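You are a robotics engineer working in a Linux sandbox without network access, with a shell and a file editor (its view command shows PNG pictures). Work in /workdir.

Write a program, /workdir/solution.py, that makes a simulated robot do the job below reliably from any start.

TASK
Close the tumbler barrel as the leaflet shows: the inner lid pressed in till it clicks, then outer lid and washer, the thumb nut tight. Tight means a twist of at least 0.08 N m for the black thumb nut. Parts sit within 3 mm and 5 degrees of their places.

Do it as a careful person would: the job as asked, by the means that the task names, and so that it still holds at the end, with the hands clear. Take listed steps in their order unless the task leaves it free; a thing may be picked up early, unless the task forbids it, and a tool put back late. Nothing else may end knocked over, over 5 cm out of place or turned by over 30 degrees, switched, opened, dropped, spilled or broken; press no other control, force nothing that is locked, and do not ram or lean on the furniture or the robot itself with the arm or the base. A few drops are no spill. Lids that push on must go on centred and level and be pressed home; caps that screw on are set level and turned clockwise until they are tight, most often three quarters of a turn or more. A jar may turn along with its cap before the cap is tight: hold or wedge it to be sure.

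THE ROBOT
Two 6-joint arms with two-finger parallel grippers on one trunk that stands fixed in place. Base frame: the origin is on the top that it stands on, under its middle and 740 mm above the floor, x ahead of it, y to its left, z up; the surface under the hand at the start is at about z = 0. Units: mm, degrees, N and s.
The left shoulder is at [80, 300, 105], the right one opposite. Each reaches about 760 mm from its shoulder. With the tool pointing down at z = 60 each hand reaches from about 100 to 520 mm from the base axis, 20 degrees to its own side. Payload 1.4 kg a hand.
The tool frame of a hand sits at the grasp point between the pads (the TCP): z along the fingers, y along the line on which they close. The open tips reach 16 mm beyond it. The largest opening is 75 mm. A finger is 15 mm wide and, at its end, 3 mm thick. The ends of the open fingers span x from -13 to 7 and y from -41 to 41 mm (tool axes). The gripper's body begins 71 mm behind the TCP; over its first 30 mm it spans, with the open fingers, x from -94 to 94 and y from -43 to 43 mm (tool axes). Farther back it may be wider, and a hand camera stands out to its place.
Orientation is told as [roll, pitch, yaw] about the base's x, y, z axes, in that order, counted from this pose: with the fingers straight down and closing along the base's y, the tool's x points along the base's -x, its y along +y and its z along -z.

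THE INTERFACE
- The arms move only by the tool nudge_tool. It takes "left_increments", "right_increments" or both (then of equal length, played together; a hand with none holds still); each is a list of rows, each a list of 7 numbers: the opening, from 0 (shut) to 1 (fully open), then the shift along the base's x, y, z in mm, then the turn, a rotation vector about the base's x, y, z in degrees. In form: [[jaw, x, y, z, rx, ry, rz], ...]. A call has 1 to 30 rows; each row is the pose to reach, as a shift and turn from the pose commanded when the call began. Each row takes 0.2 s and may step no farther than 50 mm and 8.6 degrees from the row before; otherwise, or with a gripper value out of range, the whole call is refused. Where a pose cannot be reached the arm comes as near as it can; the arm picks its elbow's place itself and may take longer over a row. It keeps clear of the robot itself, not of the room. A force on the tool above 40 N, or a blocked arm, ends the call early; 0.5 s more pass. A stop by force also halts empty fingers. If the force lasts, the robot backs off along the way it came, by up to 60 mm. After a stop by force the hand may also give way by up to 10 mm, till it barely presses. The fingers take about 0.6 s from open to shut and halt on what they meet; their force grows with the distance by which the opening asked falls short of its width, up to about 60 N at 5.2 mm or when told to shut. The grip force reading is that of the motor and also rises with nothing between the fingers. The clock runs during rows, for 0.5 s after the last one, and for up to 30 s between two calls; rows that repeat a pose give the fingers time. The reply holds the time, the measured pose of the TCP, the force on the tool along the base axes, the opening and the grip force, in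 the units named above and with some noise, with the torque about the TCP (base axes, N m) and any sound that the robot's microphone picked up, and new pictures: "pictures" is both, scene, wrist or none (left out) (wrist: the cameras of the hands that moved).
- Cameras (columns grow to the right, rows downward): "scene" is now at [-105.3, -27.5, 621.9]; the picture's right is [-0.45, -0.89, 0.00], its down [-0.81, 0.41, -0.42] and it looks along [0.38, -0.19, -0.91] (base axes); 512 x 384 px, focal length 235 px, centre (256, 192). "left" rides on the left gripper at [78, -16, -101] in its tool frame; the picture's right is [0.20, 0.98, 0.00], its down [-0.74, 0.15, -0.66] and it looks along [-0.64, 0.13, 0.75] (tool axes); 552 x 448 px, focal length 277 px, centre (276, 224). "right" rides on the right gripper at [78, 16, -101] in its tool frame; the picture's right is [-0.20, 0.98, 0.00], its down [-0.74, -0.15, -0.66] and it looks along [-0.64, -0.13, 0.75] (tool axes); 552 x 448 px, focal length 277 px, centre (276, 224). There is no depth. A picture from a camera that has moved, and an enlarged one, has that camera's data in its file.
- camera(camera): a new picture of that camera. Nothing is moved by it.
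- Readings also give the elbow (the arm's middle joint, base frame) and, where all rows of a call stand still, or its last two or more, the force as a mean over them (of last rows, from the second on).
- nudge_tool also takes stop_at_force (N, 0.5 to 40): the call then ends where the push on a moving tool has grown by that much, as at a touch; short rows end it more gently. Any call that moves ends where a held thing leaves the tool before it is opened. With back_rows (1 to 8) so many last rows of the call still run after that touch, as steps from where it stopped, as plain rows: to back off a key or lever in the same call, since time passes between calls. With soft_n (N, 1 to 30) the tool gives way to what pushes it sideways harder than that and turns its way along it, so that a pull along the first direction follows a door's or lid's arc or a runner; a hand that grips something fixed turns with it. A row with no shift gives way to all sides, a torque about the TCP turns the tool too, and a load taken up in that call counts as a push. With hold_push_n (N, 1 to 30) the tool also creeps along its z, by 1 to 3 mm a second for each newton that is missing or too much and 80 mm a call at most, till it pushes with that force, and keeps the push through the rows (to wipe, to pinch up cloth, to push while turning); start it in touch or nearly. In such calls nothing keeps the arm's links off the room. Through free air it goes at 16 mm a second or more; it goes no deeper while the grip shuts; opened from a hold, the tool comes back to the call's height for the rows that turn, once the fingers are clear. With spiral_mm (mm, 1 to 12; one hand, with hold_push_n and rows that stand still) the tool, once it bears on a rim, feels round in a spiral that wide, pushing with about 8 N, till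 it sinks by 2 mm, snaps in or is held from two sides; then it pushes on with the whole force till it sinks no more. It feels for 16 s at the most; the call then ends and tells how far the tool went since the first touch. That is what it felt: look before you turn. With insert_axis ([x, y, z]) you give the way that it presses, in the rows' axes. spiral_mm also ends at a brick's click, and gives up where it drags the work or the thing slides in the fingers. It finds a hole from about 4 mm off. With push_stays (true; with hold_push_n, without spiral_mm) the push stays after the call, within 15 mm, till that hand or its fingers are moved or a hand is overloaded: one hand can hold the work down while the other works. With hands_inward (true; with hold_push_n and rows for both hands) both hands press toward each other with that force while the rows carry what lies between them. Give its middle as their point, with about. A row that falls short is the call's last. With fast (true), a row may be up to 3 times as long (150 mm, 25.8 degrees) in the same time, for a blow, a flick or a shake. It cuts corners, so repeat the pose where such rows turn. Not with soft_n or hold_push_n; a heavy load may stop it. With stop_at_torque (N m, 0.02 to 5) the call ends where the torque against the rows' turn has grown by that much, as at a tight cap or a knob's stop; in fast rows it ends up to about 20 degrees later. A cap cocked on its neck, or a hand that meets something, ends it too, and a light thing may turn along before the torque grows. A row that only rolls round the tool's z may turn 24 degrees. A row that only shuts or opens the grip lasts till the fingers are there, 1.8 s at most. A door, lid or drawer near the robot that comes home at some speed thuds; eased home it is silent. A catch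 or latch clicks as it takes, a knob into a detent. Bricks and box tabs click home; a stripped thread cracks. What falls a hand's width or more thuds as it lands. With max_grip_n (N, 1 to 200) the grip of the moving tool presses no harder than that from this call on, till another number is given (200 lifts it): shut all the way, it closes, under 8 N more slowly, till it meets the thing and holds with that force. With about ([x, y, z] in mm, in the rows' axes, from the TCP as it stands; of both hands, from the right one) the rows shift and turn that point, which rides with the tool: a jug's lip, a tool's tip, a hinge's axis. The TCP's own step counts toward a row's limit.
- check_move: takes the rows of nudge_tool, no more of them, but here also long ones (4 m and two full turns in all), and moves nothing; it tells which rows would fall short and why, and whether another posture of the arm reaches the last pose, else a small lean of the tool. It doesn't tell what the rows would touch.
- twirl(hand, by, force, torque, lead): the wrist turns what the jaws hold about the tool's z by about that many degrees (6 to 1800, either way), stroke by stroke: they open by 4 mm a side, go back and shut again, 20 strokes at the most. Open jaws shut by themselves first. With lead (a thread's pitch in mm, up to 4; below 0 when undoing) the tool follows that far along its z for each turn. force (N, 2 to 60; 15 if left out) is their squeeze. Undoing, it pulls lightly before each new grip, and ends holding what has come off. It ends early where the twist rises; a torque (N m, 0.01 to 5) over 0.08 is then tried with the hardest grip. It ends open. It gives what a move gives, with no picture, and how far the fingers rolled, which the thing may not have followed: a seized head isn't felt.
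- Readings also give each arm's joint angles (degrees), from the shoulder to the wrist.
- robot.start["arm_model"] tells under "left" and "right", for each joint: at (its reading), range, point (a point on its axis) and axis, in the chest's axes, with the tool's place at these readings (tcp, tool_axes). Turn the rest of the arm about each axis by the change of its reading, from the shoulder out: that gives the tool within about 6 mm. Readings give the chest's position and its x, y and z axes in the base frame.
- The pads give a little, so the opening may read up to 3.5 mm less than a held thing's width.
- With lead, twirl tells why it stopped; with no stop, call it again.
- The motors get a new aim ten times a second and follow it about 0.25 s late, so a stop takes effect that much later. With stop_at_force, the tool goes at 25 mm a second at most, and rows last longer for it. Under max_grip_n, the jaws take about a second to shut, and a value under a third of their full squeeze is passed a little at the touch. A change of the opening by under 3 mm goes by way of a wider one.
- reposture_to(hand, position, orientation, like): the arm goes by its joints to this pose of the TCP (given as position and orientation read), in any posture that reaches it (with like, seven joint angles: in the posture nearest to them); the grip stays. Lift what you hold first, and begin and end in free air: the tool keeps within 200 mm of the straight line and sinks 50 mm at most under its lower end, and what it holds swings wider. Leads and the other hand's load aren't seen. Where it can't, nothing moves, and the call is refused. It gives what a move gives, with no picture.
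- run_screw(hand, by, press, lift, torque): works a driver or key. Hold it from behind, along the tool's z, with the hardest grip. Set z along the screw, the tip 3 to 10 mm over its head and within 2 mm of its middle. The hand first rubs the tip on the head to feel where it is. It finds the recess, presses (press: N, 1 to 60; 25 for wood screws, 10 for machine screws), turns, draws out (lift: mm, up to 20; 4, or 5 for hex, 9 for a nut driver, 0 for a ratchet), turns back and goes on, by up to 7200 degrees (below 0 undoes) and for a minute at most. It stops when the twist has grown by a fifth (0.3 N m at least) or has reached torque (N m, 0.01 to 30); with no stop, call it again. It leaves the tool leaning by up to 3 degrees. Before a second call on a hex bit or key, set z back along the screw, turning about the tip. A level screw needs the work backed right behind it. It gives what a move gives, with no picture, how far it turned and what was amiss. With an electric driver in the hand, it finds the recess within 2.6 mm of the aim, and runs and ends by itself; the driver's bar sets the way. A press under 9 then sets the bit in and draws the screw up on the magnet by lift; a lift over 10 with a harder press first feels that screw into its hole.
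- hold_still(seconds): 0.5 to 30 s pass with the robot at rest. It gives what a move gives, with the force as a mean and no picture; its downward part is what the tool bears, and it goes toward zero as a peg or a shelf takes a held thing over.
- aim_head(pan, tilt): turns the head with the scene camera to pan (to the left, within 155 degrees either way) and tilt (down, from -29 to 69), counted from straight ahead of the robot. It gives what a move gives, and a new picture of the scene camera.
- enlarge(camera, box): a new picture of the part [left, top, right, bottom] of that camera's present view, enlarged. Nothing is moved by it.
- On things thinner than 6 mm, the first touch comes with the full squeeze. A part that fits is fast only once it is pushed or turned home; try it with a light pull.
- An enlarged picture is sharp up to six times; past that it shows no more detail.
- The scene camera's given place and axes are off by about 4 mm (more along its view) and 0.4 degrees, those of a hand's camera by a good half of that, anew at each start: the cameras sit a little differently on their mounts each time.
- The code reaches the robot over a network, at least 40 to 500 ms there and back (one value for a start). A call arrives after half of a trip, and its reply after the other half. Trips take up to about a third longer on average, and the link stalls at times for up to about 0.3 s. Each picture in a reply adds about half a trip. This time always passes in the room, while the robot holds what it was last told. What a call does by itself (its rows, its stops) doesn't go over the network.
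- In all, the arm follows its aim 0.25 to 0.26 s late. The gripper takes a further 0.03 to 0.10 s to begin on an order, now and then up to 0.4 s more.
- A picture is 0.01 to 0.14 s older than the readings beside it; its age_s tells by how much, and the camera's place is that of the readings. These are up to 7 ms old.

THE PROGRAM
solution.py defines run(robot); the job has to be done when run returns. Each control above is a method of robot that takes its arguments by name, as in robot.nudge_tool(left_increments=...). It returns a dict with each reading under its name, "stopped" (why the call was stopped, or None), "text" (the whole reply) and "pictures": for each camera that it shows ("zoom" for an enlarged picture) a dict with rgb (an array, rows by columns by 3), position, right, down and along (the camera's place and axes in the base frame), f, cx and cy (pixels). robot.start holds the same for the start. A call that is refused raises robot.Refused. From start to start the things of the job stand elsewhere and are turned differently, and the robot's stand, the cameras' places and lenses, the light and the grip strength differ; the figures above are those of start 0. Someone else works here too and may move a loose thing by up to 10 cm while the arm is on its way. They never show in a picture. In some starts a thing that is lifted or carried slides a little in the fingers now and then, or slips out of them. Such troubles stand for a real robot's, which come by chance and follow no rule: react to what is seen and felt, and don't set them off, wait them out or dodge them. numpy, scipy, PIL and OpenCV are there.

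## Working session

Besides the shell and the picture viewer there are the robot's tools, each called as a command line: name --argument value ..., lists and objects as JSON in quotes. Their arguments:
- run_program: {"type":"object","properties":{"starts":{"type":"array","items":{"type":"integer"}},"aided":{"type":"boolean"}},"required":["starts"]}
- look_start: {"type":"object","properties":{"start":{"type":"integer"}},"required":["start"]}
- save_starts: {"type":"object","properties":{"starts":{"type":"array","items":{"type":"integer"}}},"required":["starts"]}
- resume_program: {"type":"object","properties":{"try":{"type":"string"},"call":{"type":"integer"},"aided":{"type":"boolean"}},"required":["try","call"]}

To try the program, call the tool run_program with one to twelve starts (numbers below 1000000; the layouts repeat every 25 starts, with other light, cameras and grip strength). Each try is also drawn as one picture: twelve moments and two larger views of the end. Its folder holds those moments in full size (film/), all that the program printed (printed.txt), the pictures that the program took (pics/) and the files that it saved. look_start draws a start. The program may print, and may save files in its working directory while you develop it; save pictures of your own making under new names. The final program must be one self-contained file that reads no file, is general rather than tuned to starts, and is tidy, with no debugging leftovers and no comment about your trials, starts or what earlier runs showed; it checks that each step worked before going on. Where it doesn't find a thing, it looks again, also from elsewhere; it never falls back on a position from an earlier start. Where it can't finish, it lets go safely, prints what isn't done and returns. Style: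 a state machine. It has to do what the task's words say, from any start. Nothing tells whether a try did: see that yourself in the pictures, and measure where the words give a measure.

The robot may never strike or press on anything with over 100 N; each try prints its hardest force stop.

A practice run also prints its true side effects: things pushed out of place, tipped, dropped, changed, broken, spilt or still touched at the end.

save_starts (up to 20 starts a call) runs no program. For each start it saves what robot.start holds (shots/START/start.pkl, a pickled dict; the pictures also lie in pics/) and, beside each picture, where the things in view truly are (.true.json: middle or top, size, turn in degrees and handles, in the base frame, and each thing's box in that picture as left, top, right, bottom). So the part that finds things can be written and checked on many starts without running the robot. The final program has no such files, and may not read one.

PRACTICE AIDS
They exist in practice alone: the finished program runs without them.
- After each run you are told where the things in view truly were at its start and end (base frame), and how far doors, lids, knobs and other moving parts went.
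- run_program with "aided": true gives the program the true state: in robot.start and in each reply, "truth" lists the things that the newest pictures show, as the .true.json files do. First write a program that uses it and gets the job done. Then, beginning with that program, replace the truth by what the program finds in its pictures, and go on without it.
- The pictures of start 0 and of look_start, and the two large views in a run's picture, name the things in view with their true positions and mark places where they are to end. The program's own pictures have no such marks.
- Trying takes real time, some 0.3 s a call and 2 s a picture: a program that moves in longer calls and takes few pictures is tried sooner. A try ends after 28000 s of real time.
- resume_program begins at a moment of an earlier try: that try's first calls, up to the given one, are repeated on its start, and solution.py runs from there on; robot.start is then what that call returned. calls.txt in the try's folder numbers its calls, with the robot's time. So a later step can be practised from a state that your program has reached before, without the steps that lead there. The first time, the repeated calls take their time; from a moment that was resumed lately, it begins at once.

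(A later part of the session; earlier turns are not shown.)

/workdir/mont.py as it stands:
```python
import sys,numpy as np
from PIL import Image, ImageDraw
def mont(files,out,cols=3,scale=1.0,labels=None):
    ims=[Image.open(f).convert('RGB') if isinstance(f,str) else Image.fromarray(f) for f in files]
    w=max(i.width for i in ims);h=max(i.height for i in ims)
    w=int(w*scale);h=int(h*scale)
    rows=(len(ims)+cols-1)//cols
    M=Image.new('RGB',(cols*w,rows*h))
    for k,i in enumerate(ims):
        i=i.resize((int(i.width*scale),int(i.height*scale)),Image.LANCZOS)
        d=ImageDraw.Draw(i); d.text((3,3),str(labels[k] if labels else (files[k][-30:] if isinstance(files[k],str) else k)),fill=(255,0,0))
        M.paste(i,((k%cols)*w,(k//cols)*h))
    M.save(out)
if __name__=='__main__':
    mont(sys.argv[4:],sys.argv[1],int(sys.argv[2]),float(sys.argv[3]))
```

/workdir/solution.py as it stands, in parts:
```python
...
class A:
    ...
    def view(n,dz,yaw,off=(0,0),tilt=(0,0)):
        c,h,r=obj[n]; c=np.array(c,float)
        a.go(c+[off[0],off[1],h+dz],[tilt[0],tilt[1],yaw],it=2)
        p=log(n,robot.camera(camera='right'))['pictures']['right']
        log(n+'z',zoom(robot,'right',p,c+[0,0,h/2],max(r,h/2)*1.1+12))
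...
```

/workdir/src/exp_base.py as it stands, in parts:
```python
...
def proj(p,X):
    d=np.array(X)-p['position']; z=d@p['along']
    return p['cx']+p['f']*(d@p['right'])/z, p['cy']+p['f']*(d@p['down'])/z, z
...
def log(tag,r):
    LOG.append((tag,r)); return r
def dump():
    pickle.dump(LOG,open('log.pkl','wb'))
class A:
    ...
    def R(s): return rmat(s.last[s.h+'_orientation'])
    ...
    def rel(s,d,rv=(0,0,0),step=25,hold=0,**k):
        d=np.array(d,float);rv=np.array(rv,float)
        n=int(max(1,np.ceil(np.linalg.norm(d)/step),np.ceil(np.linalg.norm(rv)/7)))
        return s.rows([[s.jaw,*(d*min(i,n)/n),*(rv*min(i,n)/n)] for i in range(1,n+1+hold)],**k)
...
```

View /workdir/v/a.png

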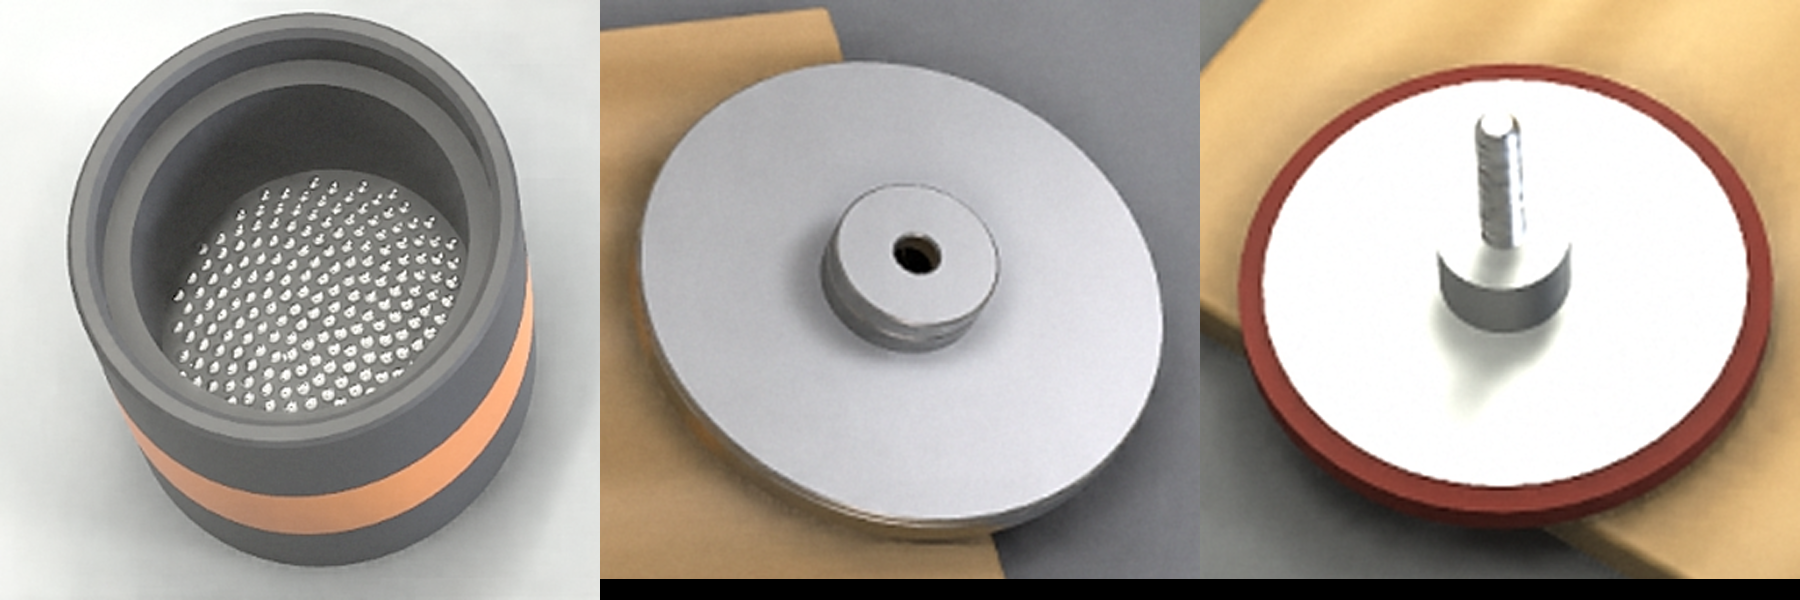

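```bash
cd /workdir; cat > src/a_head.py <<'E'
import cv2
import numpy as np
from scipy.spatial.transform import Rotation

UP = np.array([0.0, 0.0, 1.0])
DOWN = np.diag([-1.0, 1.0, -1.0])       # tool axes with the fingers straight down


def unit(v):
    v = np.asarray(v, float)
    return v / max(np.linalg.norm(v), 1e-12)


def norm(v):
    return float(np.linalg.norm(v))


def turn(vector):
    """Rotation matrix of a rotation vector in degrees."""
    return Rotation.from_rotvec(np.radians(vector)).as_matrix()


def turn_vector(matrix):
    return np.degrees(Rotation.from_matrix(matrix).as_rotvec())


def angle(a, b):
    return float(np.degrees(np.arctan2(norm(np.cross(a, b)), np.dot(a, b))))


def swing(a, b):
    """The shortest rotation that takes direction a to direction b."""
    return turn(unit(np.cross(a, b)) * angle(a, b))


def across(axis):
    """Two unit vectors at right angles to the axis and to each other."""
    u = unit(np.cross([0.0, 1.0, 0.0] if abs(axis[1]) < 0.9 else [1.0, 0.0, 0.0], axis))
    return u, np.cross(axis, u)


def wrap(degrees):
    return (degrees + 180.0) % 360.0 - 180.0

E
cat > src/b_vision.py <<'E'

# ---------------------------------------------------------------- pictures

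class View:
    """A picture with its camera; `frame` (axes, origin) moves the camera into another frame."""

    def __init__(self, picture, frame=None):
        self.rgb = np.asarray(picture["rgb"])[:, :, :3].astype(np.float32)
        self.pos = np.array(picture["position"], float)
        axes = np.array([picture["right"], picture["down"], picture["along"]], float)
        self.axes = Rotation.from_matrix(axes).as_matrix()
        if frame is not None:
            self.pos = frame[0] @ self.pos + frame[1]
            self.axes = self.axes @ frame[0].T
        self.f = float(picture["f"])
        self.centre = np.array([picture["cx"], picture["cy"]], float) - 0.5
        self.size = np.array(self.rgb.shape[1::-1])
        self.blocked = None
        self.cache = {}

    def project(self, points):
        local = (np.asarray(points, float) - self.pos) @ self.axes.T
        return local[..., :2] / np.maximum(local[..., 2:], 1.0) * self.f + self.centre

    def depth(self, point):
        return float((np.asarray(point) - self.pos) @ self.axes[2])

    def scale(self, point):
        """Pixels per mm at a point."""
        return self.f / max(self.depth(point), 1.0)

    def ray(self, pixels):
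        xy = (np.asarray(pixels, float) - self.centre) / self.f
        return np.concatenate([xy, np.ones_like(xy[..., :1])], -1) @ self.axes

    def on_level(self, pixels, z):
        ray = self.ray(pixels)
        return self.pos + ray * (z - self.pos[2]) / np.minimum(ray[..., 2:], -1e-3)

    def shows(self, pixels, margin=2):
        ok = ((pixels >= margin) & (pixels <= self.size - 1 - margin)).all(-1)
        if self.blocked is not None:
            index = np.clip(np.rint(pixels), 0, self.size - 1).astype(int)
            ok &= self.blocked[index[..., 1], index[..., 0]] == 0
        return ok

    def blurred(self, sigma):
        sigma = round(sigma, 1)
        if sigma not in self.cache:
            self.cache[sigma] = cv2.GaussianBlur(self.rgb, (0, 0), sigma)
        return self.cache[sigma]

    def sample(self, pixels, sigma=0.7):
        flat = np.asarray(pixels, np.float32).reshape(-1, 2)
        padded = np.zeros((-(-len(flat) // 1024) * 1024, 2), np.float32)
        padded[:len(flat)] = flat
        out = cv2.remap(self.blurred(sigma), padded.reshape(-1, 1024, 2), None, cv2.INTER_LINEAR,
                        borderMode=cv2.BORDER_REPLICATE)
        return out.reshape(-1, 3)[:len(flat)].reshape(np.shape(pixels)[:-1] + (3,))


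def step_strength(kind, inside, outside):
    """How well the colour step across an edge agrees with the kind of edge, relative to the light."""
    step = outside - inside
    light = 0.5 * (outside + inside).mean(-1) + 25.0
    if kind == "any":
        return np.linalg.norm(step, axis=-1) / (1.7 * light)
    if kind in ("dark", "bright"):
        return step.mean(-1) / light * (1 if kind == "dark" else -1)
    red = (step[..., 0] - step[..., 1]) / light
    if kind == "red":
        return -red + 0.15 * np.abs(step.mean(-1)) / light
    if kind == "to red":
        return 0.7 * red - 0.4 * step[..., 1] / light
    warm = (step[..., 0] - step[..., 2]) / light
    return warm * (0.5 if kind == "to orange" else -0.5)


class Shape:
    """A round part. Rings are (radius, height, arc, kind of edge, weight); the arc is 'near', 'far' or
    'all' as seen by the camera. Sides are (radius, bottom, top, kind, weight); solids hide what is behind."""

    def __init__(self, name, radius, height, rings, sides=(), solids=()):
        self.name, self.radius, self.height = name, radius, height
        self.rings, self.sides, self.solids = list(rings), list(sides), list(solids)

    def outline(self, eye, density=1.0):
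        """Edge points seen from `eye` (part's frame): points, points a bit outside, kinds, weights, edges."""
        bearing, distance = np.arctan2(eye[1], eye[0]), max(np.hypot(eye[0], eye[1]), 1e-6)
        points, tangents, outward, kinds, weights, edges = [], [], [], [], [], []

        def add(p, t, o, kind, weight, edge):
            points.append(p), tangents.append(t), outward.append(o)
            kinds.extend([kind] * len(p)), weights.extend([weight] * len(p)), edges.extend([edge] * len(p))

        for edge, (r, z, arc, kind, weight) in enumerate(self.rings):
            count = max(int(density * (28 + 110 * r / self.radius)), 8)
            a = (np.arange(count) + 0.5) * 2 * np.pi / count
            facing = np.cos(a) - r / distance
            a = bearing + a[{"all": a >= 0, "near": facing > 0.06, "far": facing < -0.03}[arc]]
            radial = np.stack([np.cos(a), np.sin(a), 0 * a], 1)
            add(radial * r + UP * z, np.cross(UP, radial), radial, kind, weight, edge)
        for edge, (r, z0, z1, kind, weight) in enumerate(self.sides, len(self.rings)):
            if distance > 1.15 * r:
                z = np.linspace(z0, z1, max(int(density * 14), 3))
                for a in bearing + np.arccos(r / distance) * np.array([1, -1]):
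                    radial = np.tile([np.cos(a), np.sin(a), 0.0], (len(z), 1))
                    add(radial * r + np.outer(z, UP), np.tile(UP, (len(z), 1)), radial, kind, weight, edge)
        points = np.concatenate(points)
        seen = np.ones(len(points), bool)
        ray = eye - points
        for r, z0, z1 in self.solids:
            rise = np.where(np.abs(ray[:, 2]) < 1e-6, 1e-6, ray[:, 2])
            enter, leave = np.sort([(z0 + 0.3 - points[:, 2]) / rise, (z1 - 0.3 - points[:, 2]) / rise], 0)
            nearest = -(points[:, :2] * ray[:, :2]).sum(1) / np.maximum((ray[:, :2] ** 2).sum(1), 1e-9)
            t = np.clip(nearest, np.maximum(enter, 0), np.maximum(leave, 0))
            seen &= (leave <= 0) | (np.linalg.norm(points[:, :2] + ray[:, :2] * t[:, None], axis=1) > r - 0.3)
        return (points[seen], np.concatenate(tangents)[seen], np.concatenate(outward)[seen],
                np.array(kinds)[seen], np.array(weights)[seen], np.array(edges)[seen])


class Sighting:
    """Where a round part is: the middle of its foot, its axis, and how well the picture bears that out."""

    def __init__(self, foot, axis=UP, support=0.0, seen=1.0):
        self.foot, self.axis = np.array(foot, float), unit(axis)
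        self.support, self.seen = support, seen

    def at(self, height):
        return self.foot + self.axis * height

    def moved(self, axes, origin):
        return Sighting(axes @ self.foot + origin, axes @ self.axis, self.support, self.seen)


def edge_points(view, shape, pose, density=1.0):
    """The part's edges in the picture: points, pixels, outward normals, kinds, weights, edge numbers."""
    basis = np.array([*across(pose.axis), pose.axis])
    local, tangent, outward, kinds, weights, edges = shape.outline(basis @ (view.pos - pose.foot), density)
    points = pose.foot + local @ basis
    pixels = view.project(points)
    along = view.project(points + 0.1 * tangent @ basis) - pixels
    normals = along[:, ::-1] * [1, -1] / np.maximum(np.linalg.norm(along, axis=1, keepdims=True), 1e-9)
    normals *= np.sign((normals * (view.project(points + 0.1 * outward @ basis) - pixels)).sum(1))[:, None]
    return points, pixels, normals, kinds, weights, edges


def find_edges(view, pixels, normals, kinds, reach):
    """Along each normal the best edge within `reach` pixels: its offset and its strength."""
    sigma = max(0.8, reach / 9.0)
    pace = max(0.5, reach / 16.0)
    gap = max(int(round(1.1 * sigma / pace)), 1)
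    count = int(np.ceil(reach / pace)) + gap + 1
    offsets = np.arange(-count, count + 1) * pace
    line = pixels[:, None] + offsets[None, :, None] * normals[:, None]
    side = normals[:, None, ::-1] * [1.5, -1.5]
    colours = sum(view.sample(line + k * side, sigma) for k in (-1, 0, 1)) / 3
    strength = np.zeros((len(pixels), len(offsets) - 2 * gap))
    for kind in set(kinds):
        rows = kinds == kind
        strength[rows] = step_strength(kind, colours[rows, :-2 * gap], colours[rows, 2 * gap:])
    offsets = offsets[gap + 1:-gap - 1]
    left, middle, right = strength[:, :-2], strength[:, 1:-1], strength[:, 2:]
    merit = np.where((middle >= left) & (middle >= right) & (middle > 0), middle, 0.0)
    best = (merit * np.exp(-(offsets / reach) ** 2)).argmax(1)
    rows = np.arange(len(pixels))
    a, b, c = left[rows, best], middle[rows, best], right[rows, best]
    shift = np.clip(0.5 * (a - c) / np.minimum(a - 2 * b + c, -1e-9), -0.5, 0.5)
    return offsets[best] + shift * pace, merit[rows, best]


def fit_shape(view, shape, pose, reach=4.0, tilt_doubt=10.0, depth_doubt=30.0):
    """Draws the part's edges onto those of the picture, from `reach` mm off down to a pixel."""
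    start, px = pose, view.scale(pose.foot)
    fine = max(2.0, 0.45 * px)
    sight = unit(pose.foot - view.pos)
    steps = list(np.geomspace(max(reach * px, fine), fine, 7)) + [fine, fine]
    support = seen = 0.0
    for span in steps:
        points, pixels, normals, kinds, weights, _ = edge_points(view, shape, pose)
        shown = view.shows(pixels, 3)
        if shown.sum() < 15:
            return Sighting(pose.foot, pose.axis, 0.0, 0.0)
        seen = weights[shown].sum() / weights.sum()
        points, pixels, normals, kinds, weights = (x[shown] for x in (points, pixels, normals, kinds, weights))
        offset, strength = find_edges(view, pixels, normals, kinds, span)
        u, v = across(pose.axis)
        pivot = points.mean(0)
        moves = [np.tile(e, (len(points), 1)) for e in np.eye(3)]
        moves += [np.cross(np.radians(e), points - pivot) for e in (u, v)]
        jacobian = np.stack([((view.project(points + 0.01 * m) - pixels) * normals).sum(1) * 100 for m in moves], 1)
        lean = np.degrees(np.cross(pose.axis, start.axis))
        prior = np.zeros((3, 5))
        prior[0, :3], prior[1, 3], prior[2, 4] = sight / depth_doubt, 1 / tilt_doubt, 1 / tilt_doubt
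        wanted = np.array([(start.foot - pose.foot) @ sight / depth_doubt,
                           lean @ u / tilt_doubt, lean @ v / tilt_doubt])
        trust = weights * np.clip(strength / 0.12, 0, 1) / (0.5 * span) ** 2
        change = np.zeros(5)
        for width in (0.7, 0.4, 0.25, 0.2):
            w = trust / (1 + ((offset - jacobian @ change) / (width * span)) ** 2) ** 2
            change = np.linalg.solve((jacobian.T * w) @ jacobian + prior.T @ prior + 1e-4 * np.eye(5),
                                     (jacobian.T * w) @ offset + prior.T @ wanted)
        rotation = turn(change[3] * u + change[4] * v)
        pose = Sighting(pivot + rotation @ (pose.foot - pivot) + change[:3], rotation @ pose.axis)
        close = np.exp(-((offset - jacobian @ change) / (0.45 * fine)) ** 2)
        support = float((weights * close * np.clip(strength / 0.06, 0, 1)).sum() / weights.sum())
    return Sighting(pose.foot, pose.axis, support, seen)


def likely_places(view, shape, pose, spread, pace, count=3, rises=(0.0,)):
    """Slides the part's outline over its own level, `spread` mm each way; gives the best places."""
    points, pixels, normals, kinds, weights, _ = edge_points(view, shape, pose, 0.45)
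    sigma = max(0.8, 0.5 * pace * view.scale(pose.foot))
    u, v = across(pose.axis)
    grid = np.arange(-spread, spread + 0.01, pace)
    sight = unit(view.pos - pose.foot)
    shifts = (grid[:, None, None] * u + grid[None, :, None] * v).reshape(-1, 3)
    shifts = np.concatenate([shifts + sight * rise for rise in rises])
    pixels = view.project(points[None] + shifts[:, None])
    inside, outside = (view.sample(pixels + side * 1.2 * sigma * normals, sigma) for side in (-1, 1))
    strength = np.zeros(pixels.shape[:2])
    for kind in set(kinds):
        rows = kinds == kind
        strength[:, rows] = step_strength(kind, inside[:, rows], outside[:, rows])
    shown = view.shows(pixels) * weights
    score = (np.tanh(strength / 0.25) * shown).sum(1) / (0.7 * shown.sum(1) + 0.3 * weights.sum())
    places = []
    for _ in range(count):
        best = score.argmax()
        places.append(Sighting(pose.foot + shifts[best], pose.axis, float(score[best])))
        apart = np.cross(shifts - shifts[best], sight)
        score[np.linalg.norm(apart, axis=1) < 2.5 * pace] = -9
    return places

E
cat > src/c_shapes.py <<'E'

BARREL = Shape("barrel", 42, 80,
               rings=[(42, 79.5, "far", "dark", 1), (42, 0, "near", "dark", 0.5),
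                      (42, 24, "near", "orange", 1), (42, 48, "near", "to orange", 1),
                      (32, 68, "far", "dark", 0.5)],
               sides=[(42, 52, 78, "dark", 1), (42, 2, 20, "dark", 0.5)])
INNER = Shape("inner lid", 36.5, 44,
              rings=[(33, 5, "all", "to red", 1), (36.5, 5, "far", "red", 0.7), (36.5, 0, "near", "red", 0.5),
                     (9, 5, "near", "dark", 0.5), (9, 17, "near", "bright", 0.5)],
              sides=[(3, 20, 42, "any", 0.3)],
              solids=[(9, 5, 17), (3.5, 17, 44)])
OUTER = Shape("outer lid", 45.5, 19,
              rings=[(45.3, 6, "far", "any", 1), (45.3, 6, "near", "bright", 1), (14, 19, "far", "any", 0.7),
                     (14, 19, "near", "bright", 0.7), (3.5, 19, "all", "dark", 0.7)])
WASHER = Shape("washer", 10, 2,
               rings=[(10, 2, "far", "any", 1), (10, 0, "near", "any", 1), (3.6, 2, "all", "any", 1)])
NUT = Shape("thumb nut", 14, 14,
            rings=[(13.6, 14, "far", "dark", 1), (13.6, 0, "near", "dark", 1), (3.1, 14, "all", "dark", 1)],
            sides=[(13.8, 1, 13, "dark", 0.5)])
E
cat > dev.py <<'E'
import pickle,glob,json,sys,os,time
for f in sorted(glob.glob('/workdir/src/[a-z]_*.py')): exec(compile(open(f).read(),f,'exec'))
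from mont import mont
def draw(view,shape,pose,col=(0,255,0),img=None):
    im=view.rgb.astype(np.uint8).copy() if img is None else img
    _,px,n,k,w,e=edge_points(view,shape,pose,0.7)
    for p in px:
        cv2.circle(im,(int(p[0]*16),int(p[1]*16)),14,col,-1,cv2.LINE_AA,4)
    return im
def loadpic(f):
    p=json.load(open(f.replace('.png','.json'))); p['rgb']=cv2.imread(f)[:,:,::-1].copy(); return p
np.set_printoptions(precision=2,suppress=True,linewidth=170)
E
cat > t2.py <<'E'
exec(open('dev.py').read())
L=pickle.load(open('runs/005_start3/log.pkl','rb'))
obj={'O':([297,-297,9],OUTER),'I':([284,-166,9],INNER),'W':([227,-254,17],WASHER),'N':([432,-414,0],NUT),'B':([126,-47,0],BARREL)}
ims=[];out=[]
for tag,r in L:
    c,sh=obj[tag[0]]
    v=View(list(r['pictures'].values())[0])
    t=time.time()
    pace=max(1,sh.radius/16)
    c3=likely_places(v,sh,Sighting(c),(40 if sh.radius>20 else 22),pace,3,(-10,0,10) if sh.radius>20 else (0,))
    fs=[fit_shape(v,sh,p,reach=2.5*pace) for p in c3]
    f=max(fs,key=lambda s:s.support)
    print(tag,'%.2f %.2f'%(f.support,f.seen),f.foot-c,np.degrees(f.axis[:2]),[round(p.support,2) for p in c3],[round(p.support,2) for p in fs],'%.2fs'%(time.time()-t))
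    out.append((tag,f.foot,f.axis,f.support))
    if len(tag)>1: ims.append(draw(v,sh,f))
pickle.dump(out,open('v/fits.pkl','wb'))
mont(ims,'v/a.png',5,0.65)
E
python3 t2.py
```

```text
N 0.77 1.00 [  7.79 -12.34   0.86] [-12.9    1.34] [0.72, 0.31, 0.28] [0.77, 0.77, 0.77] 0.17s
Nz 0.42 1.00 [  6.1  -12.07   4.07] [-12.92   3.47] [0.79, 0.37, 0.29] [0.42, 0.42, 0.42] 0.20s
N 0.81 1.00 [  6.02 -19.43  -0.37] [-7.21  5.98] [0.85, 0.34, 0.33] [0.81, 0.81, 0.81] 0.10s
Nz 0.57 0.79 [  4.17 -15.36   8.67] [-5.04 12.07] [0.76, 0.42, 0.29] [0.57, 0.57, 0.57] 0.14s
O 0.78 1.00 [ 4.71 -2.37  4.38] [-5.92 -0.47] [0.65, 0.27, 0.27] [0.78, 0.78, 0.34] 0.14s
Oz 0.71 1.00 [ 4.49 -2.27  4.09] [-6.39  0.15] [0.68, 0.27, 0.26] [0.71, 0.71, 0.29] 0.21s
O 0.81 1.00 [8.03 2.78 6.91] [-5.49 -2.35] [0.63, 0.28, 0.24] [0.81, 0.81, 0.34] 0.15s
Oz 0.70 1.00 [7.74 3.02 6.74] [-6.35 -2.13] [0.6, 0.22, 0.22] [0.7, 0.69, 0.11] 0.21s
O 0.81 1.00 [ 5.43 -7.31  6.34] [-4.3   1.42] [0.64, 0.26, 0.23] [0.81, 0.81, 0.34] 0.16s
Oz 0.69 1.00 [ 5.34 -7.44  6.66] [-4.29  0.19] [0.63, 0.24, 0.22] [0.69, 0.69, 0.28] 0.16s
W 0.90 1.00 [ 4.99  3.44 -1.41] [-5.06 -3.62] [0.73, 0.42, 0.41] [0.9, 0.44, 0.4] 0.10s
Wz 0.70 1.00 [ 5.01  3.38 -1.05] [-5.04  0.86] [0.72, 0.41, 0.4] [0.7, 0.35, 0.3] 0.17s
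W 0.79 1.00 [ 3.24 11.53  3.32] [-4.42 -1.49] [0.57, 0.34, 0.34] [0.79, 0.48, 0.5] 0.10s
Wz 0.66 1.00 [ 3.96 13.29  0.01] [-5.22 -5.22] [0.63, 0.33, 0.32] [0.66, 0.31, 0.25] 0.16s
I 0.68 1.00 [ 2.21 10.08  8.96] [-4.34 -2.23] [0.76, 0.25, 0.13] [0.68, 0.68, 0.68] 0.27s
Iz 0.63 1.00 [2.77 9.95 8.31] [-4.22 -2.56] [0.8, 0.27, 0.11] [0.63, 0.63, 0.09] 0.31s
I 0.73 1.00 [ 4.96 10.04 11.38] [-4.28 -2.13] [0.73, 0.27, 0.11] [0.73, 0.73, 0.73] 0.24s
Iz 0.62 0.99 [ 5.01  9.67 10.82] [-4.09 -2.61] [0.76, 0.27, 0.1] [0.62, 0.62, 0.08] 0.30s
B 0.97 0.89 [-9.31 30.38 14.11] [-1.41 -5.43] [0.61, 0.41, 0.34] [0.97, 0.48, 0.56] 0.20s
Bz 0.87 0.85 [-9.39 30.56 14.42] [-1.35 -5.56] [0.66, 0.4, 0.39] [0.87, 0.34, 0.35] 0.25s
B 0.86 0.83 [-9.2  30.77 11.21] [-1.78 -5.87] [0.53, 0.33, 0.31] [0.86, 0.38, 0.26] 0.19s
Bz 0.75 0.53 [-7.83 30.4  11.24] [-1.76 -5.49] [0.53, 0.36, 0.32] [0.75, 0.35, 0.21] 0.24s
B 0.69 1.00 [-11.49  31.69   9.04] [-0.78 -5.19] [0.55, 0.41, 0.33] [0.69, 0.69, 0.26] 0.19s
Bz 0.60 0.69 [-11.78  32.     9.67] [-0.44 -5.49] [0.54, 0.27, 0.24] [0.6, 0.22, 0.16] 0.24s
B 0.62 1.00 [-13.66  33.04   9.4 ] [-1.08 -3.79] [0.6, 0.34, 0.33] [0.62, 0.43, 0.39] 0.22s
Bz 0.69 0.66 [-13.73  33.17  12.36] [-0.76 -5.35] [0.59, 0.31, 0.27] [0.69, 0.25, 0.2] 0.26s
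Os 0.67 1.00 [ 0.31 -1.52 -2.4 ] [-1.53  0.56] [0.78, 0.29, 0.25] [0.67, 0.67, 0.11] 0.17s
Is 0.67 1.00 [ 1.87 -2.52 -0.75] [-0.13 -0.07] [0.79, 0.11, 0.09] [0.67, 0.08, 0.06] 0.33s
Ws 0.71 1.00 [ 15.94 -11.73 -31.56] [-1.21  0.42] [0.74, 0.48, 0.48] [0.71, 0.22, 0.26] 0.14s
Ns 0.20 1.00 [-4.63  3.98 -1.69] [3.29 0.77] [0.24, 0.22, 0.2] [0.18, 0.2, 0.14] 0.15s
Bs 0.72 1.00 [ 4.52 -1.62 -7.49] [-0.34 -0.09] [0.84, 0.31, 0.28] [0.72, 0.13, 0.72] 0.28s
```

View /workdir/v/a.png

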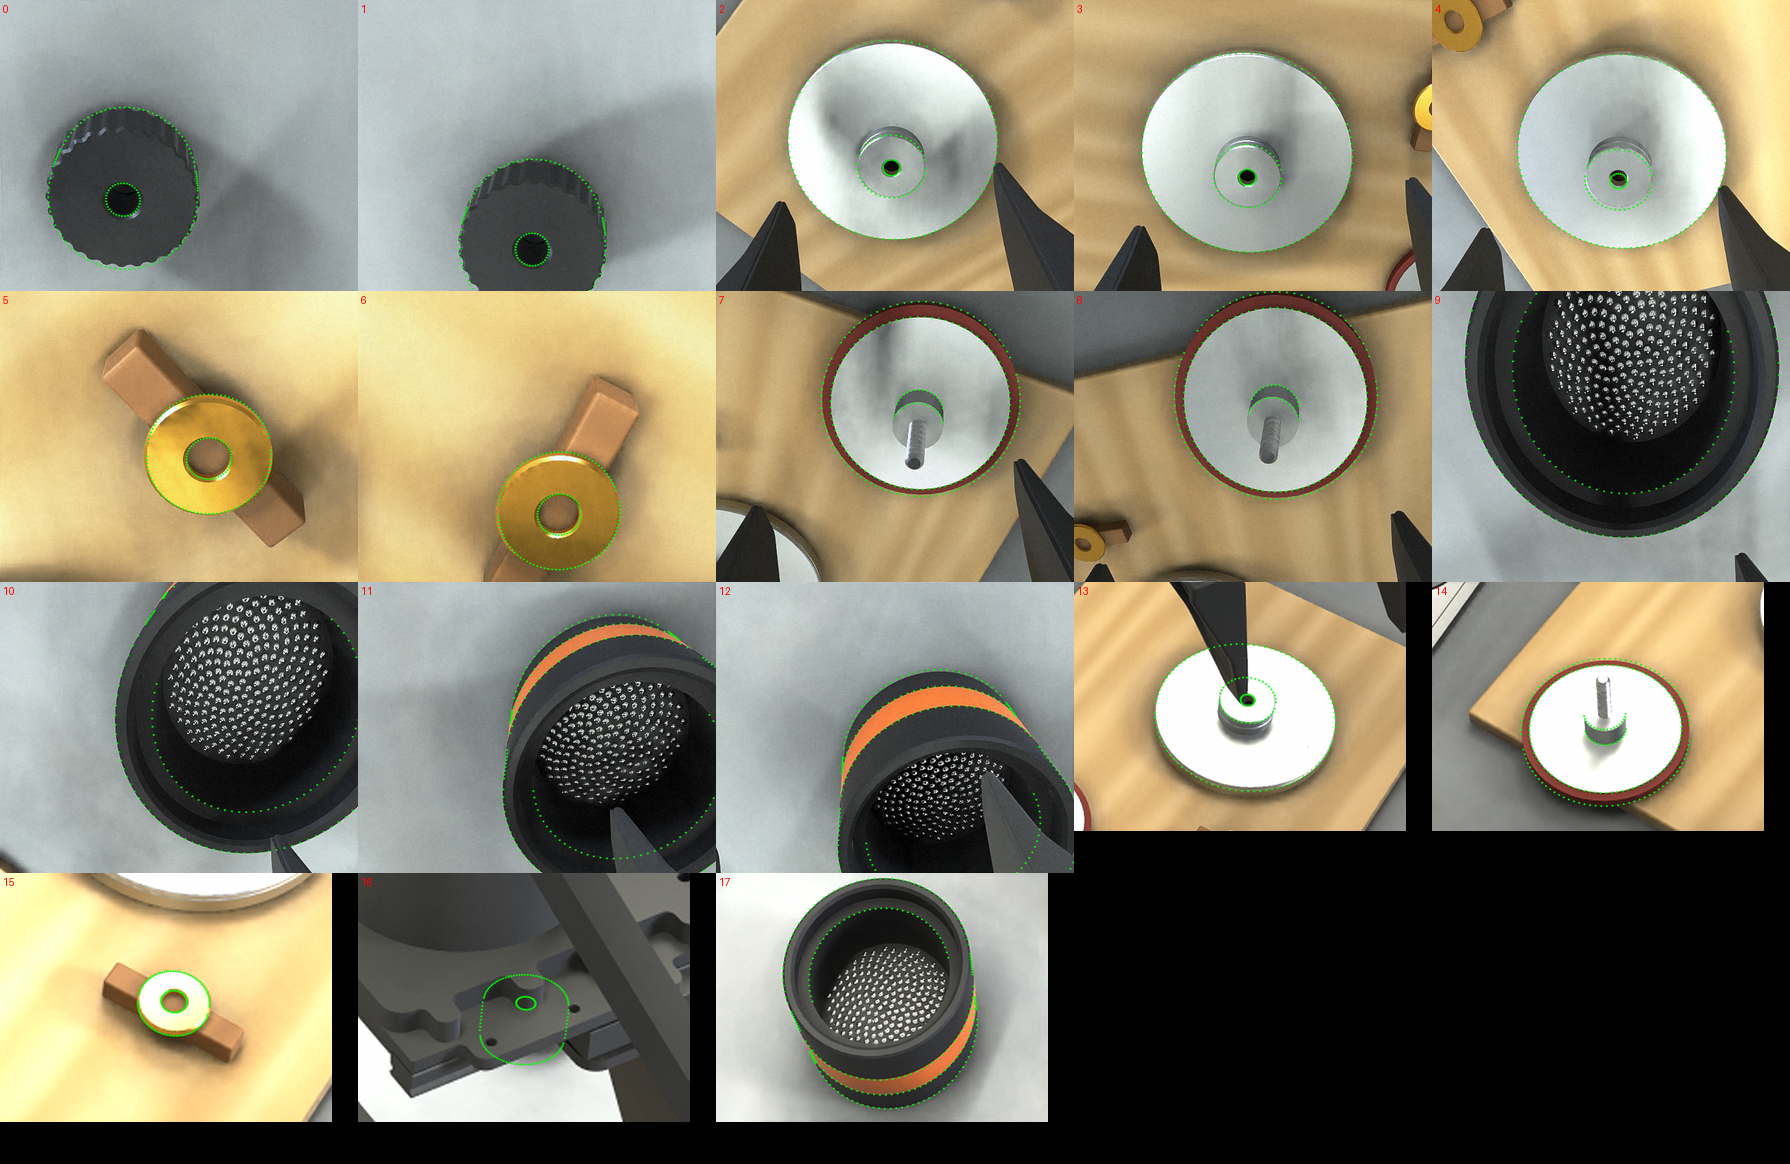

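```bash
cd /workdir; cat > calib.py <<'E'
import copy
def calibrate(shape,views,poses,fixed,iters=6,reach=(1.6,1.2,.8,.6,.5,.5),verbose=True):
    """fixed: set of (edge,'r'/'z') held"""
    sh=copy.deepcopy(shape); sh.rings=[list(r) for r in sh.rings]; sh.sides=[list(r) for r in sh.sides]
    ne=len(sh.rings)+len(sh.sides); poses=list(poses)
    for it in range(iters):
        J=[];R=[];W=[];E=[]
        N=2*ne+5*len(views)
        for i,(v,p) in enumerate(zip(views,poses)):
            pts,px,n,k,w,e=edge_points(v,sh,p,2.0)
            ok=v.shows(px,4); pts,px,n,k,w,e=[x[ok] for x in (pts,px,n,k,w,e)]
            sc=v.scale(p.foot); span=max(2,reach[it]*sc)
            off,st=find_edges(v,px,n,k,span)
            u,vv=across(p.axis); rel=pts-p.foot; rad=rel-np.outer(rel@p.axis,p.axis); rad/=np.linalg.norm(rad,axis=1)[:,None]
            d=lambda m:((v.project(pts+0.01*m)-px)*n).sum(1)*100
            j=np.zeros((len(pts),N))
            j[np.arange(len(pts)),2*e]=d(rad); j[np.arange(len(pts)),2*e+1]=d(np.tile(p.axis,(len(pts),1)))
            for q,m in enumerate([*np.eye(3)]): j[:,2*ne+5*i+q]=d(np.tile(m,(len(pts),1)))
            for q,m in enumerate([u,vv]): j[:,2*ne+5*i+3+q]=d(np.cross(np.radians(m),rel))
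            J.append(j/span);R.append(off/span);W.append(np.clip(st/0.1,0,1)*w*min(1,span/reach[it]/4));E.append(np.c_[e,off/sc,st])
        J=np.concatenate(J);R=np.concatenate(R);W=np.concatenate(W);E=np.concatenate(E)
        P=np.zeros(N)+1e-4; P[:2*ne]=0.05
        for e,k in fixed: P[2*e+(k=='z')]=1e6
        x=np.zeros(N)
        for c in (.8,.5,.35,.25):
            w=W/(1+((R-J@x)/c)**2)**2
            x=np.linalg.solve((J.T*w)@J+np.diag(P),(J.T*w)@R)
        for e in range(ne):
            if e<len(sh.rings): sh.rings[e][0]+=x[2*e]; sh.rings[e][1]+=x[2*e+1]
            else: sh.sides[e-len(sh.rings)][0]+=x[2*e]
        for i,p in enumerate(poses):
            y=x[2*ne+5*i:2*ne+5*i+5]; u,vv=across(p.axis)
            poses[i]=Sighting(p.foot+y[:3],turn(y[3]*u+y[4]*vv)@p.axis)
    if verbose:
        print(sh.name)
        for e,r in enumerate(sh.rings+sh.sides):
            m=E[:,0]==e
            if m.sum(): print('  ',[round(float(a),2) if not isinstance(a,str) else a for a in r],'n',m.sum(),'mad %.3f'%np.median(abs(E[m,1])),'str %.2f'%np.median(E[m,2]))
    return sh,poses
E
cat > t3.py <<'E'
exec(open('dev.py').read()); exec(open('calib.py').read())
L=pickle.load(open('runs/005_start3/log.pkl','rb')); F=pickle.load(open('v/fits.pkl','rb'))
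B=Shape('b',42,80,[(42, 79.5, "far", "dark", 1), (42, 0, "near", "dark", 0.5),(42, 24, "near", "orange", 1), (42, 48, "near", "to orange", 1),(32, 68, "far", "dark", 0.5),(39.5,80,'far','dark',.3),(37,68,'far','bright',.3),(37,77,'far','dark',.3),(41.5,80,'near','bright',.3)],BARREL.sides)
I=Shape('i',36.5,44,[(33, 5, "all", "to red", 1), (36, 5, "far", "red", 0.7), (36, 0, "near", "red", 0.5),(9, 5, "near", "dark", 0.5), (9, 17, "near", "bright", 0.5),(9,17,'far','any',.5),(2,44,'all','any',.3)],INNER.sides,INNER.solids)
O=Shape('o',45.5,19,OUTER.rings+[(45.5,0,'near','any',.5),(14,7,'near','dark',.5)])
O.rings[0]=(45.3,7,'far','any',1);O.rings[1]=(45,7,'near','bright',1)
for n,sh,fx in [('B',B,[(0,'r'),(1,'z')]),('I',I,[(0,'r'),(0,'z')]),('O',O,[(0,'r'),(2,'z')]),('W',WASHER,[(0,'r'),(0,'z')]),('N',NUT,[(0,'r'),(0,'z')])]:
    vs=[];ps=[];tg=[]
    for (tag,r),f in zip(L,F):
        if tag[0]==n and (len(tag)>1 or n=='B') and f[3]>.3: vs.append(View(list(r['pictures'].values())[0])); ps.append(Sighting(f[1],f[2])); tg.append(tag)
    s,p=calibrate(sh,vs,ps,fx)
    print([(t,q.foot.round(1).tolist(),np.degrees(q.axis[:2]).round(1).tolist()) for t,q in zip(tg,p)])
E
python3 t3.py
```

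```text
b
   [42.0, 76.75, 'far', 'dark', 1.0] n 1325 mad 0.027 str 0.64
   [41.98, 0.0, 'near', 'dark', 0.5] n 486 mad 0.050 str 0.39
   [42.34, 23.4, 'near', 'orange', 1.0] n 489 mad 0.050 str 0.31
   [42.04, 47.43, 'near', 'to orange', 1.0] n 498 mad 0.070 str 0.33
   [31.93, 65.88, 'far', 'dark', 0.5] n 1166 mad 0.067 str 0.20
   [38.51, 77.83, 'far', 'dark', 0.3] n 1262 mad 0.067 str 0.17
   [36.98, 66.01, 'far', 'bright', 0.3] n 1297 mad 0.157 str 0.11
   [36.98, 76.32, 'far', 'dark', 0.3] n 1223 mad 0.054 str 0.22
   [41.11, 77.55, 'near', 'bright', 0.3] n 525 mad 0.184 str 0.06
   [42.02, 52.0, 78.0, 'dark', 1.0] n 337 mad 0.051 str 0.44
   [41.73, 2.0, 20.0, 'dark', 0.5] n 336 mad 0.701 str 0.00
[('B', [116.5, -16.7, 16.9], [-1.3, -5.6]), ('Bz', [116.5, -16.6, 17.2], [-1.3, -5.6]), ('B', [115.8, -17.0, 14.1], [-1.0, -5.5]), ('Bz', [117.4, -16.9, 14.2], [-1.2, -5.5]), ('B', [114.6, -15.3, 11.8], [-0.9, -5.4]), ('Bz', [114.6, -15.3, 12.2], [-1.0, -5.7]), ('B', [112.1, -13.1, 12.3], [-0.7, -5.5]), ('Bz', [112.1, -13.0, 12.9], [-0.6, -6.1]), ('Bs', [129.8, -48.6, -4.5], [0.2, -0.1])]
i
   [33.0, 5.0, 'all', 'to red', 1.0] n 762 mad 0.018 str 0.44
   [36.32, 3.76, 'far', 'red', 0.7] n 500 mad 0.019 str 0.20
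   [36.21, -0.4, 'near', 'red', 0.5] n 281 mad 0.060 str 0.25
   [8.95, 5.05, 'near', 'dark', 0.5] n 148 mad 0.027 str 0.33
   [8.95, 15.78, 'near', 'bright', 0.5] n 148 mad 0.031 str 0.32
   [8.95, 16.03, 'far', 'any', 0.5] n 82 mad 0.033 str 0.11
[('Iz', [286.7, -156.0, 17.4], [-4.2, -2.6]), ('Iz', [289.0, -156.3, 19.8], [-4.0, -2.6]), ('Is', [286.0, -168.5, 8.1], [-0.2, -0.1])]
o
   [45.3, 7.01, 'far', 'any', 1.0] n 700 mad 0.030 str 0.37
   [45.32, 6.97, 'near', 'bright', 1.0] n 364 mad 0.040 str 0.38
   [13.33, 19.0, 'far', 'any', 0.7] n 254 mad 0.178 str 0.10
   [13.57, 17.66, 'near', 'bright', 0.7] n 212 mad 0.137 str 0.23
   [3.59, 17.36, 'all', 'dark', 0.7] n 292 mad 0.077 str 0.72
   [44.44, -2.13, 'near', 'any', 0.5] n 360 mad 0.234 str 0.15
   [14.07, 7.49, 'near', 'dark', 0.5] n 218 mad 0.029 str 0.15
[('Oz', [302.1, -299.4, 12.4], [-4.7, -0.5]), ('Oz', [305.4, -293.6, 14.8], [-4.9, -1.2]), ('Oz', [302.4, -304.5, 14.6], [-4.4, 0.2]), ('Os', [299.9, -300.2, 2.9], [-0.0, -0.3])]
washer
   [10.0, 2.0, 'far', 'any', 1.0] n 432 mad 0.025 str 0.21
   [10.28, 1.45, 'near', 'any', 1.0] n 382 mad 0.050 str 0.34
   [3.53, 1.42, 'all', 'any', 1.0] n 399 mad 0.147 str 0.33
[('Wz', [232.0, -250.7, 15.9], [-6.5, 0.2]), ('Wz', [230.1, -242.7, 20.8], [-3.8, -0.1]), ('Ws', [241.8, -264.9, -12.6], [-3.1, 2.0])]
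thumb nut
   [13.6, 14.0, 'far', 'dark', 1.0] n 220 mad 0.170 str 0.44
   [13.21, 5.22, 'near', 'dark', 1.0] n 220 mad 0.194 str 0.23
   [3.16, 15.23, 'all', 'dark', 1.0] n 210 mad 0.022 str 0.37
   [13.51, 1.0, 13.0, 'dark', 0.5] n 112 mad 0.042 str 0.25
[('Nz', [434.4, -424.8, 7.2], [-7.8, 1.8]), ('Nz', [435.6, -426.7, 9.0], [-3.5, 4.7])]
```

```bash
cd /workdir; cat > t4.py <<'E'
exec(open('dev.py').read())
from scipy.optimize import least_squares
def rmat(o): return Rotation.from_euler('xyz',o,degrees=True).as_matrix()@DOWN
D=[]
for f in ['runs/005_start3/log.pkl']:
    pass
import re
for i in range(40):
    s=pickle.load(open(f'shots/{i}/start.pkl','rb'))
    if i<40:
        out=[]
        for h in ['left','right']:
            m=s['arm_model'][h]; P=np.array(m['point']); A=np.array(m['axis']); T=np.array(m['tool_axes'])
            x=np.linalg.lstsq(np.c_[A[5],-A[6]],P[6]-P[5],rcond=None)[0]; W=P[5]+x[0]*A[5]
            fa=P[4]-P[3]; el=np.degrees(np.arctan2(fa[2],np.hypot(*fa[:2])))+m['at'][1]+m['at'][3]
            p=s['pictures'][h]; R=rmat(s[h+'_orientation'])
            out+=[norm(P[3]-P[1]),norm(fa),el,norm(W-P[4]),*(T@(m['tcp']-W)),*(T@(p['position']-np.array(s[h+'_position'])))]
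        D.append(out+s['chest position'])
D=np.array(D); print(D.mean(0)); print(D.std(0))
s=pickle.load(open(f'shots/4/start.pkl','rb'))
for h in ['left','right']:
    M=[]
    for i in range(40):
        s=pickle.load(open(f'shots/{i}/start.pkl','rb'));p=s['pictures'][h]
        M.append(np.array([p['right'],p['down'],p['along']])@np.array(s['arm_model'][h]['tool_axes']).T)
    print(np.array2string(np.mean(M,0),precision=4),np.std(M,0).max())
# head geometry
for i in [0,1,4,17,18]:
    s=pickle.load(open(f'shots/{i}/start.pkl','rb')); print(s['head pan, tilt'],s['pictures']['scene']['position'])
# ortho pictures
ims=[]
for i in [4,3,19]:
    s=pickle.load(open(f'shots/{i}/start.pkl','rb')); v=View(s['pictures']['scene'])
    xs=np.arange(700,-200,-1.5); ys=np.arange(450,-550,-1.5)
    G=np.stack([*np.meshgrid(xs,ys,indexing='ij'),np.zeros((len(xs),len(ys)))],-1)
    im=v.sample(v.project(G),0.3).astype(np.uint8).copy()
    for x in range(-200,700,100): cv2.line(im,(0,int((700-x)/1.5)),(999,int((700-x)/1.5)),(0,255,255) if x else (255,0,0),1)
    for y in range(-500,450,100): cv2.line(im,(int((450-y)/1.5),0),(int((450-y)/1.5),999),(0,255,255) if y else (255,0,0),1)
    t=[o for o in json.load(open(f'shots/{i}/pics/000_scene.true.json'))['things'] if 'leaflet' in o['name']][0]
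    R=turn([0,0,t['yaw']]); c=np.array(t['centre'])*[1,1,0]
    for a in (-210,210):
        for b,z in ((-96.5,0),(96.5,0),(30,265)):
            q=v.on_level(v.project(c+R@[a,b,z]),0); cv2.circle(im,(int((450-q[1])/1.5),int((700-q[0])/1.5)),4,(255,0,255),-1)
    ims.append(im)
mont(ims,'v/a.png',3,0.9)
E
python3 t4.py
```

```text
[ 264.03  252.25  103.76   74.     44.     -0.    166.31   78.24  -16.18 -100.96  264.04  252.24  103.76   73.99   44.     -0.    166.31   78.19   16.16  -99.96   -0.
    0.03  105.02]
[0.03 0.04 0.01 0.04 0.03 0.04 0.04 0.39 0.33 0.19 0.03 0.04 0.01 0.05 0.04 0.04 0.05 0.3  0.22 0.15 0.1  0.11 0.1 ]
[[ 0.2028  0.9792 -0.0001]
 [-0.7386  0.1529 -0.6566]
 [-0.643   0.1332  0.7542]] 0.0008905138700390585
[[-0.203   0.9792 -0.0001]
 [-0.7386 -0.1531 -0.6566]
 [-0.6429 -0.1332  0.7543]] 0.0008263245943530576
[-26.7, 64.9] [-105.3  -27.5  621.9]
[-6.4, 56.2] [-88.9  -8.  632. ]
[2.4, 60.4] [-93.3   2.7 627. ]
[9.6, 64.6] [-99.1  10.3 622.2]
[-39.4, 54.0] [-103.   -46.8  634.8]
```

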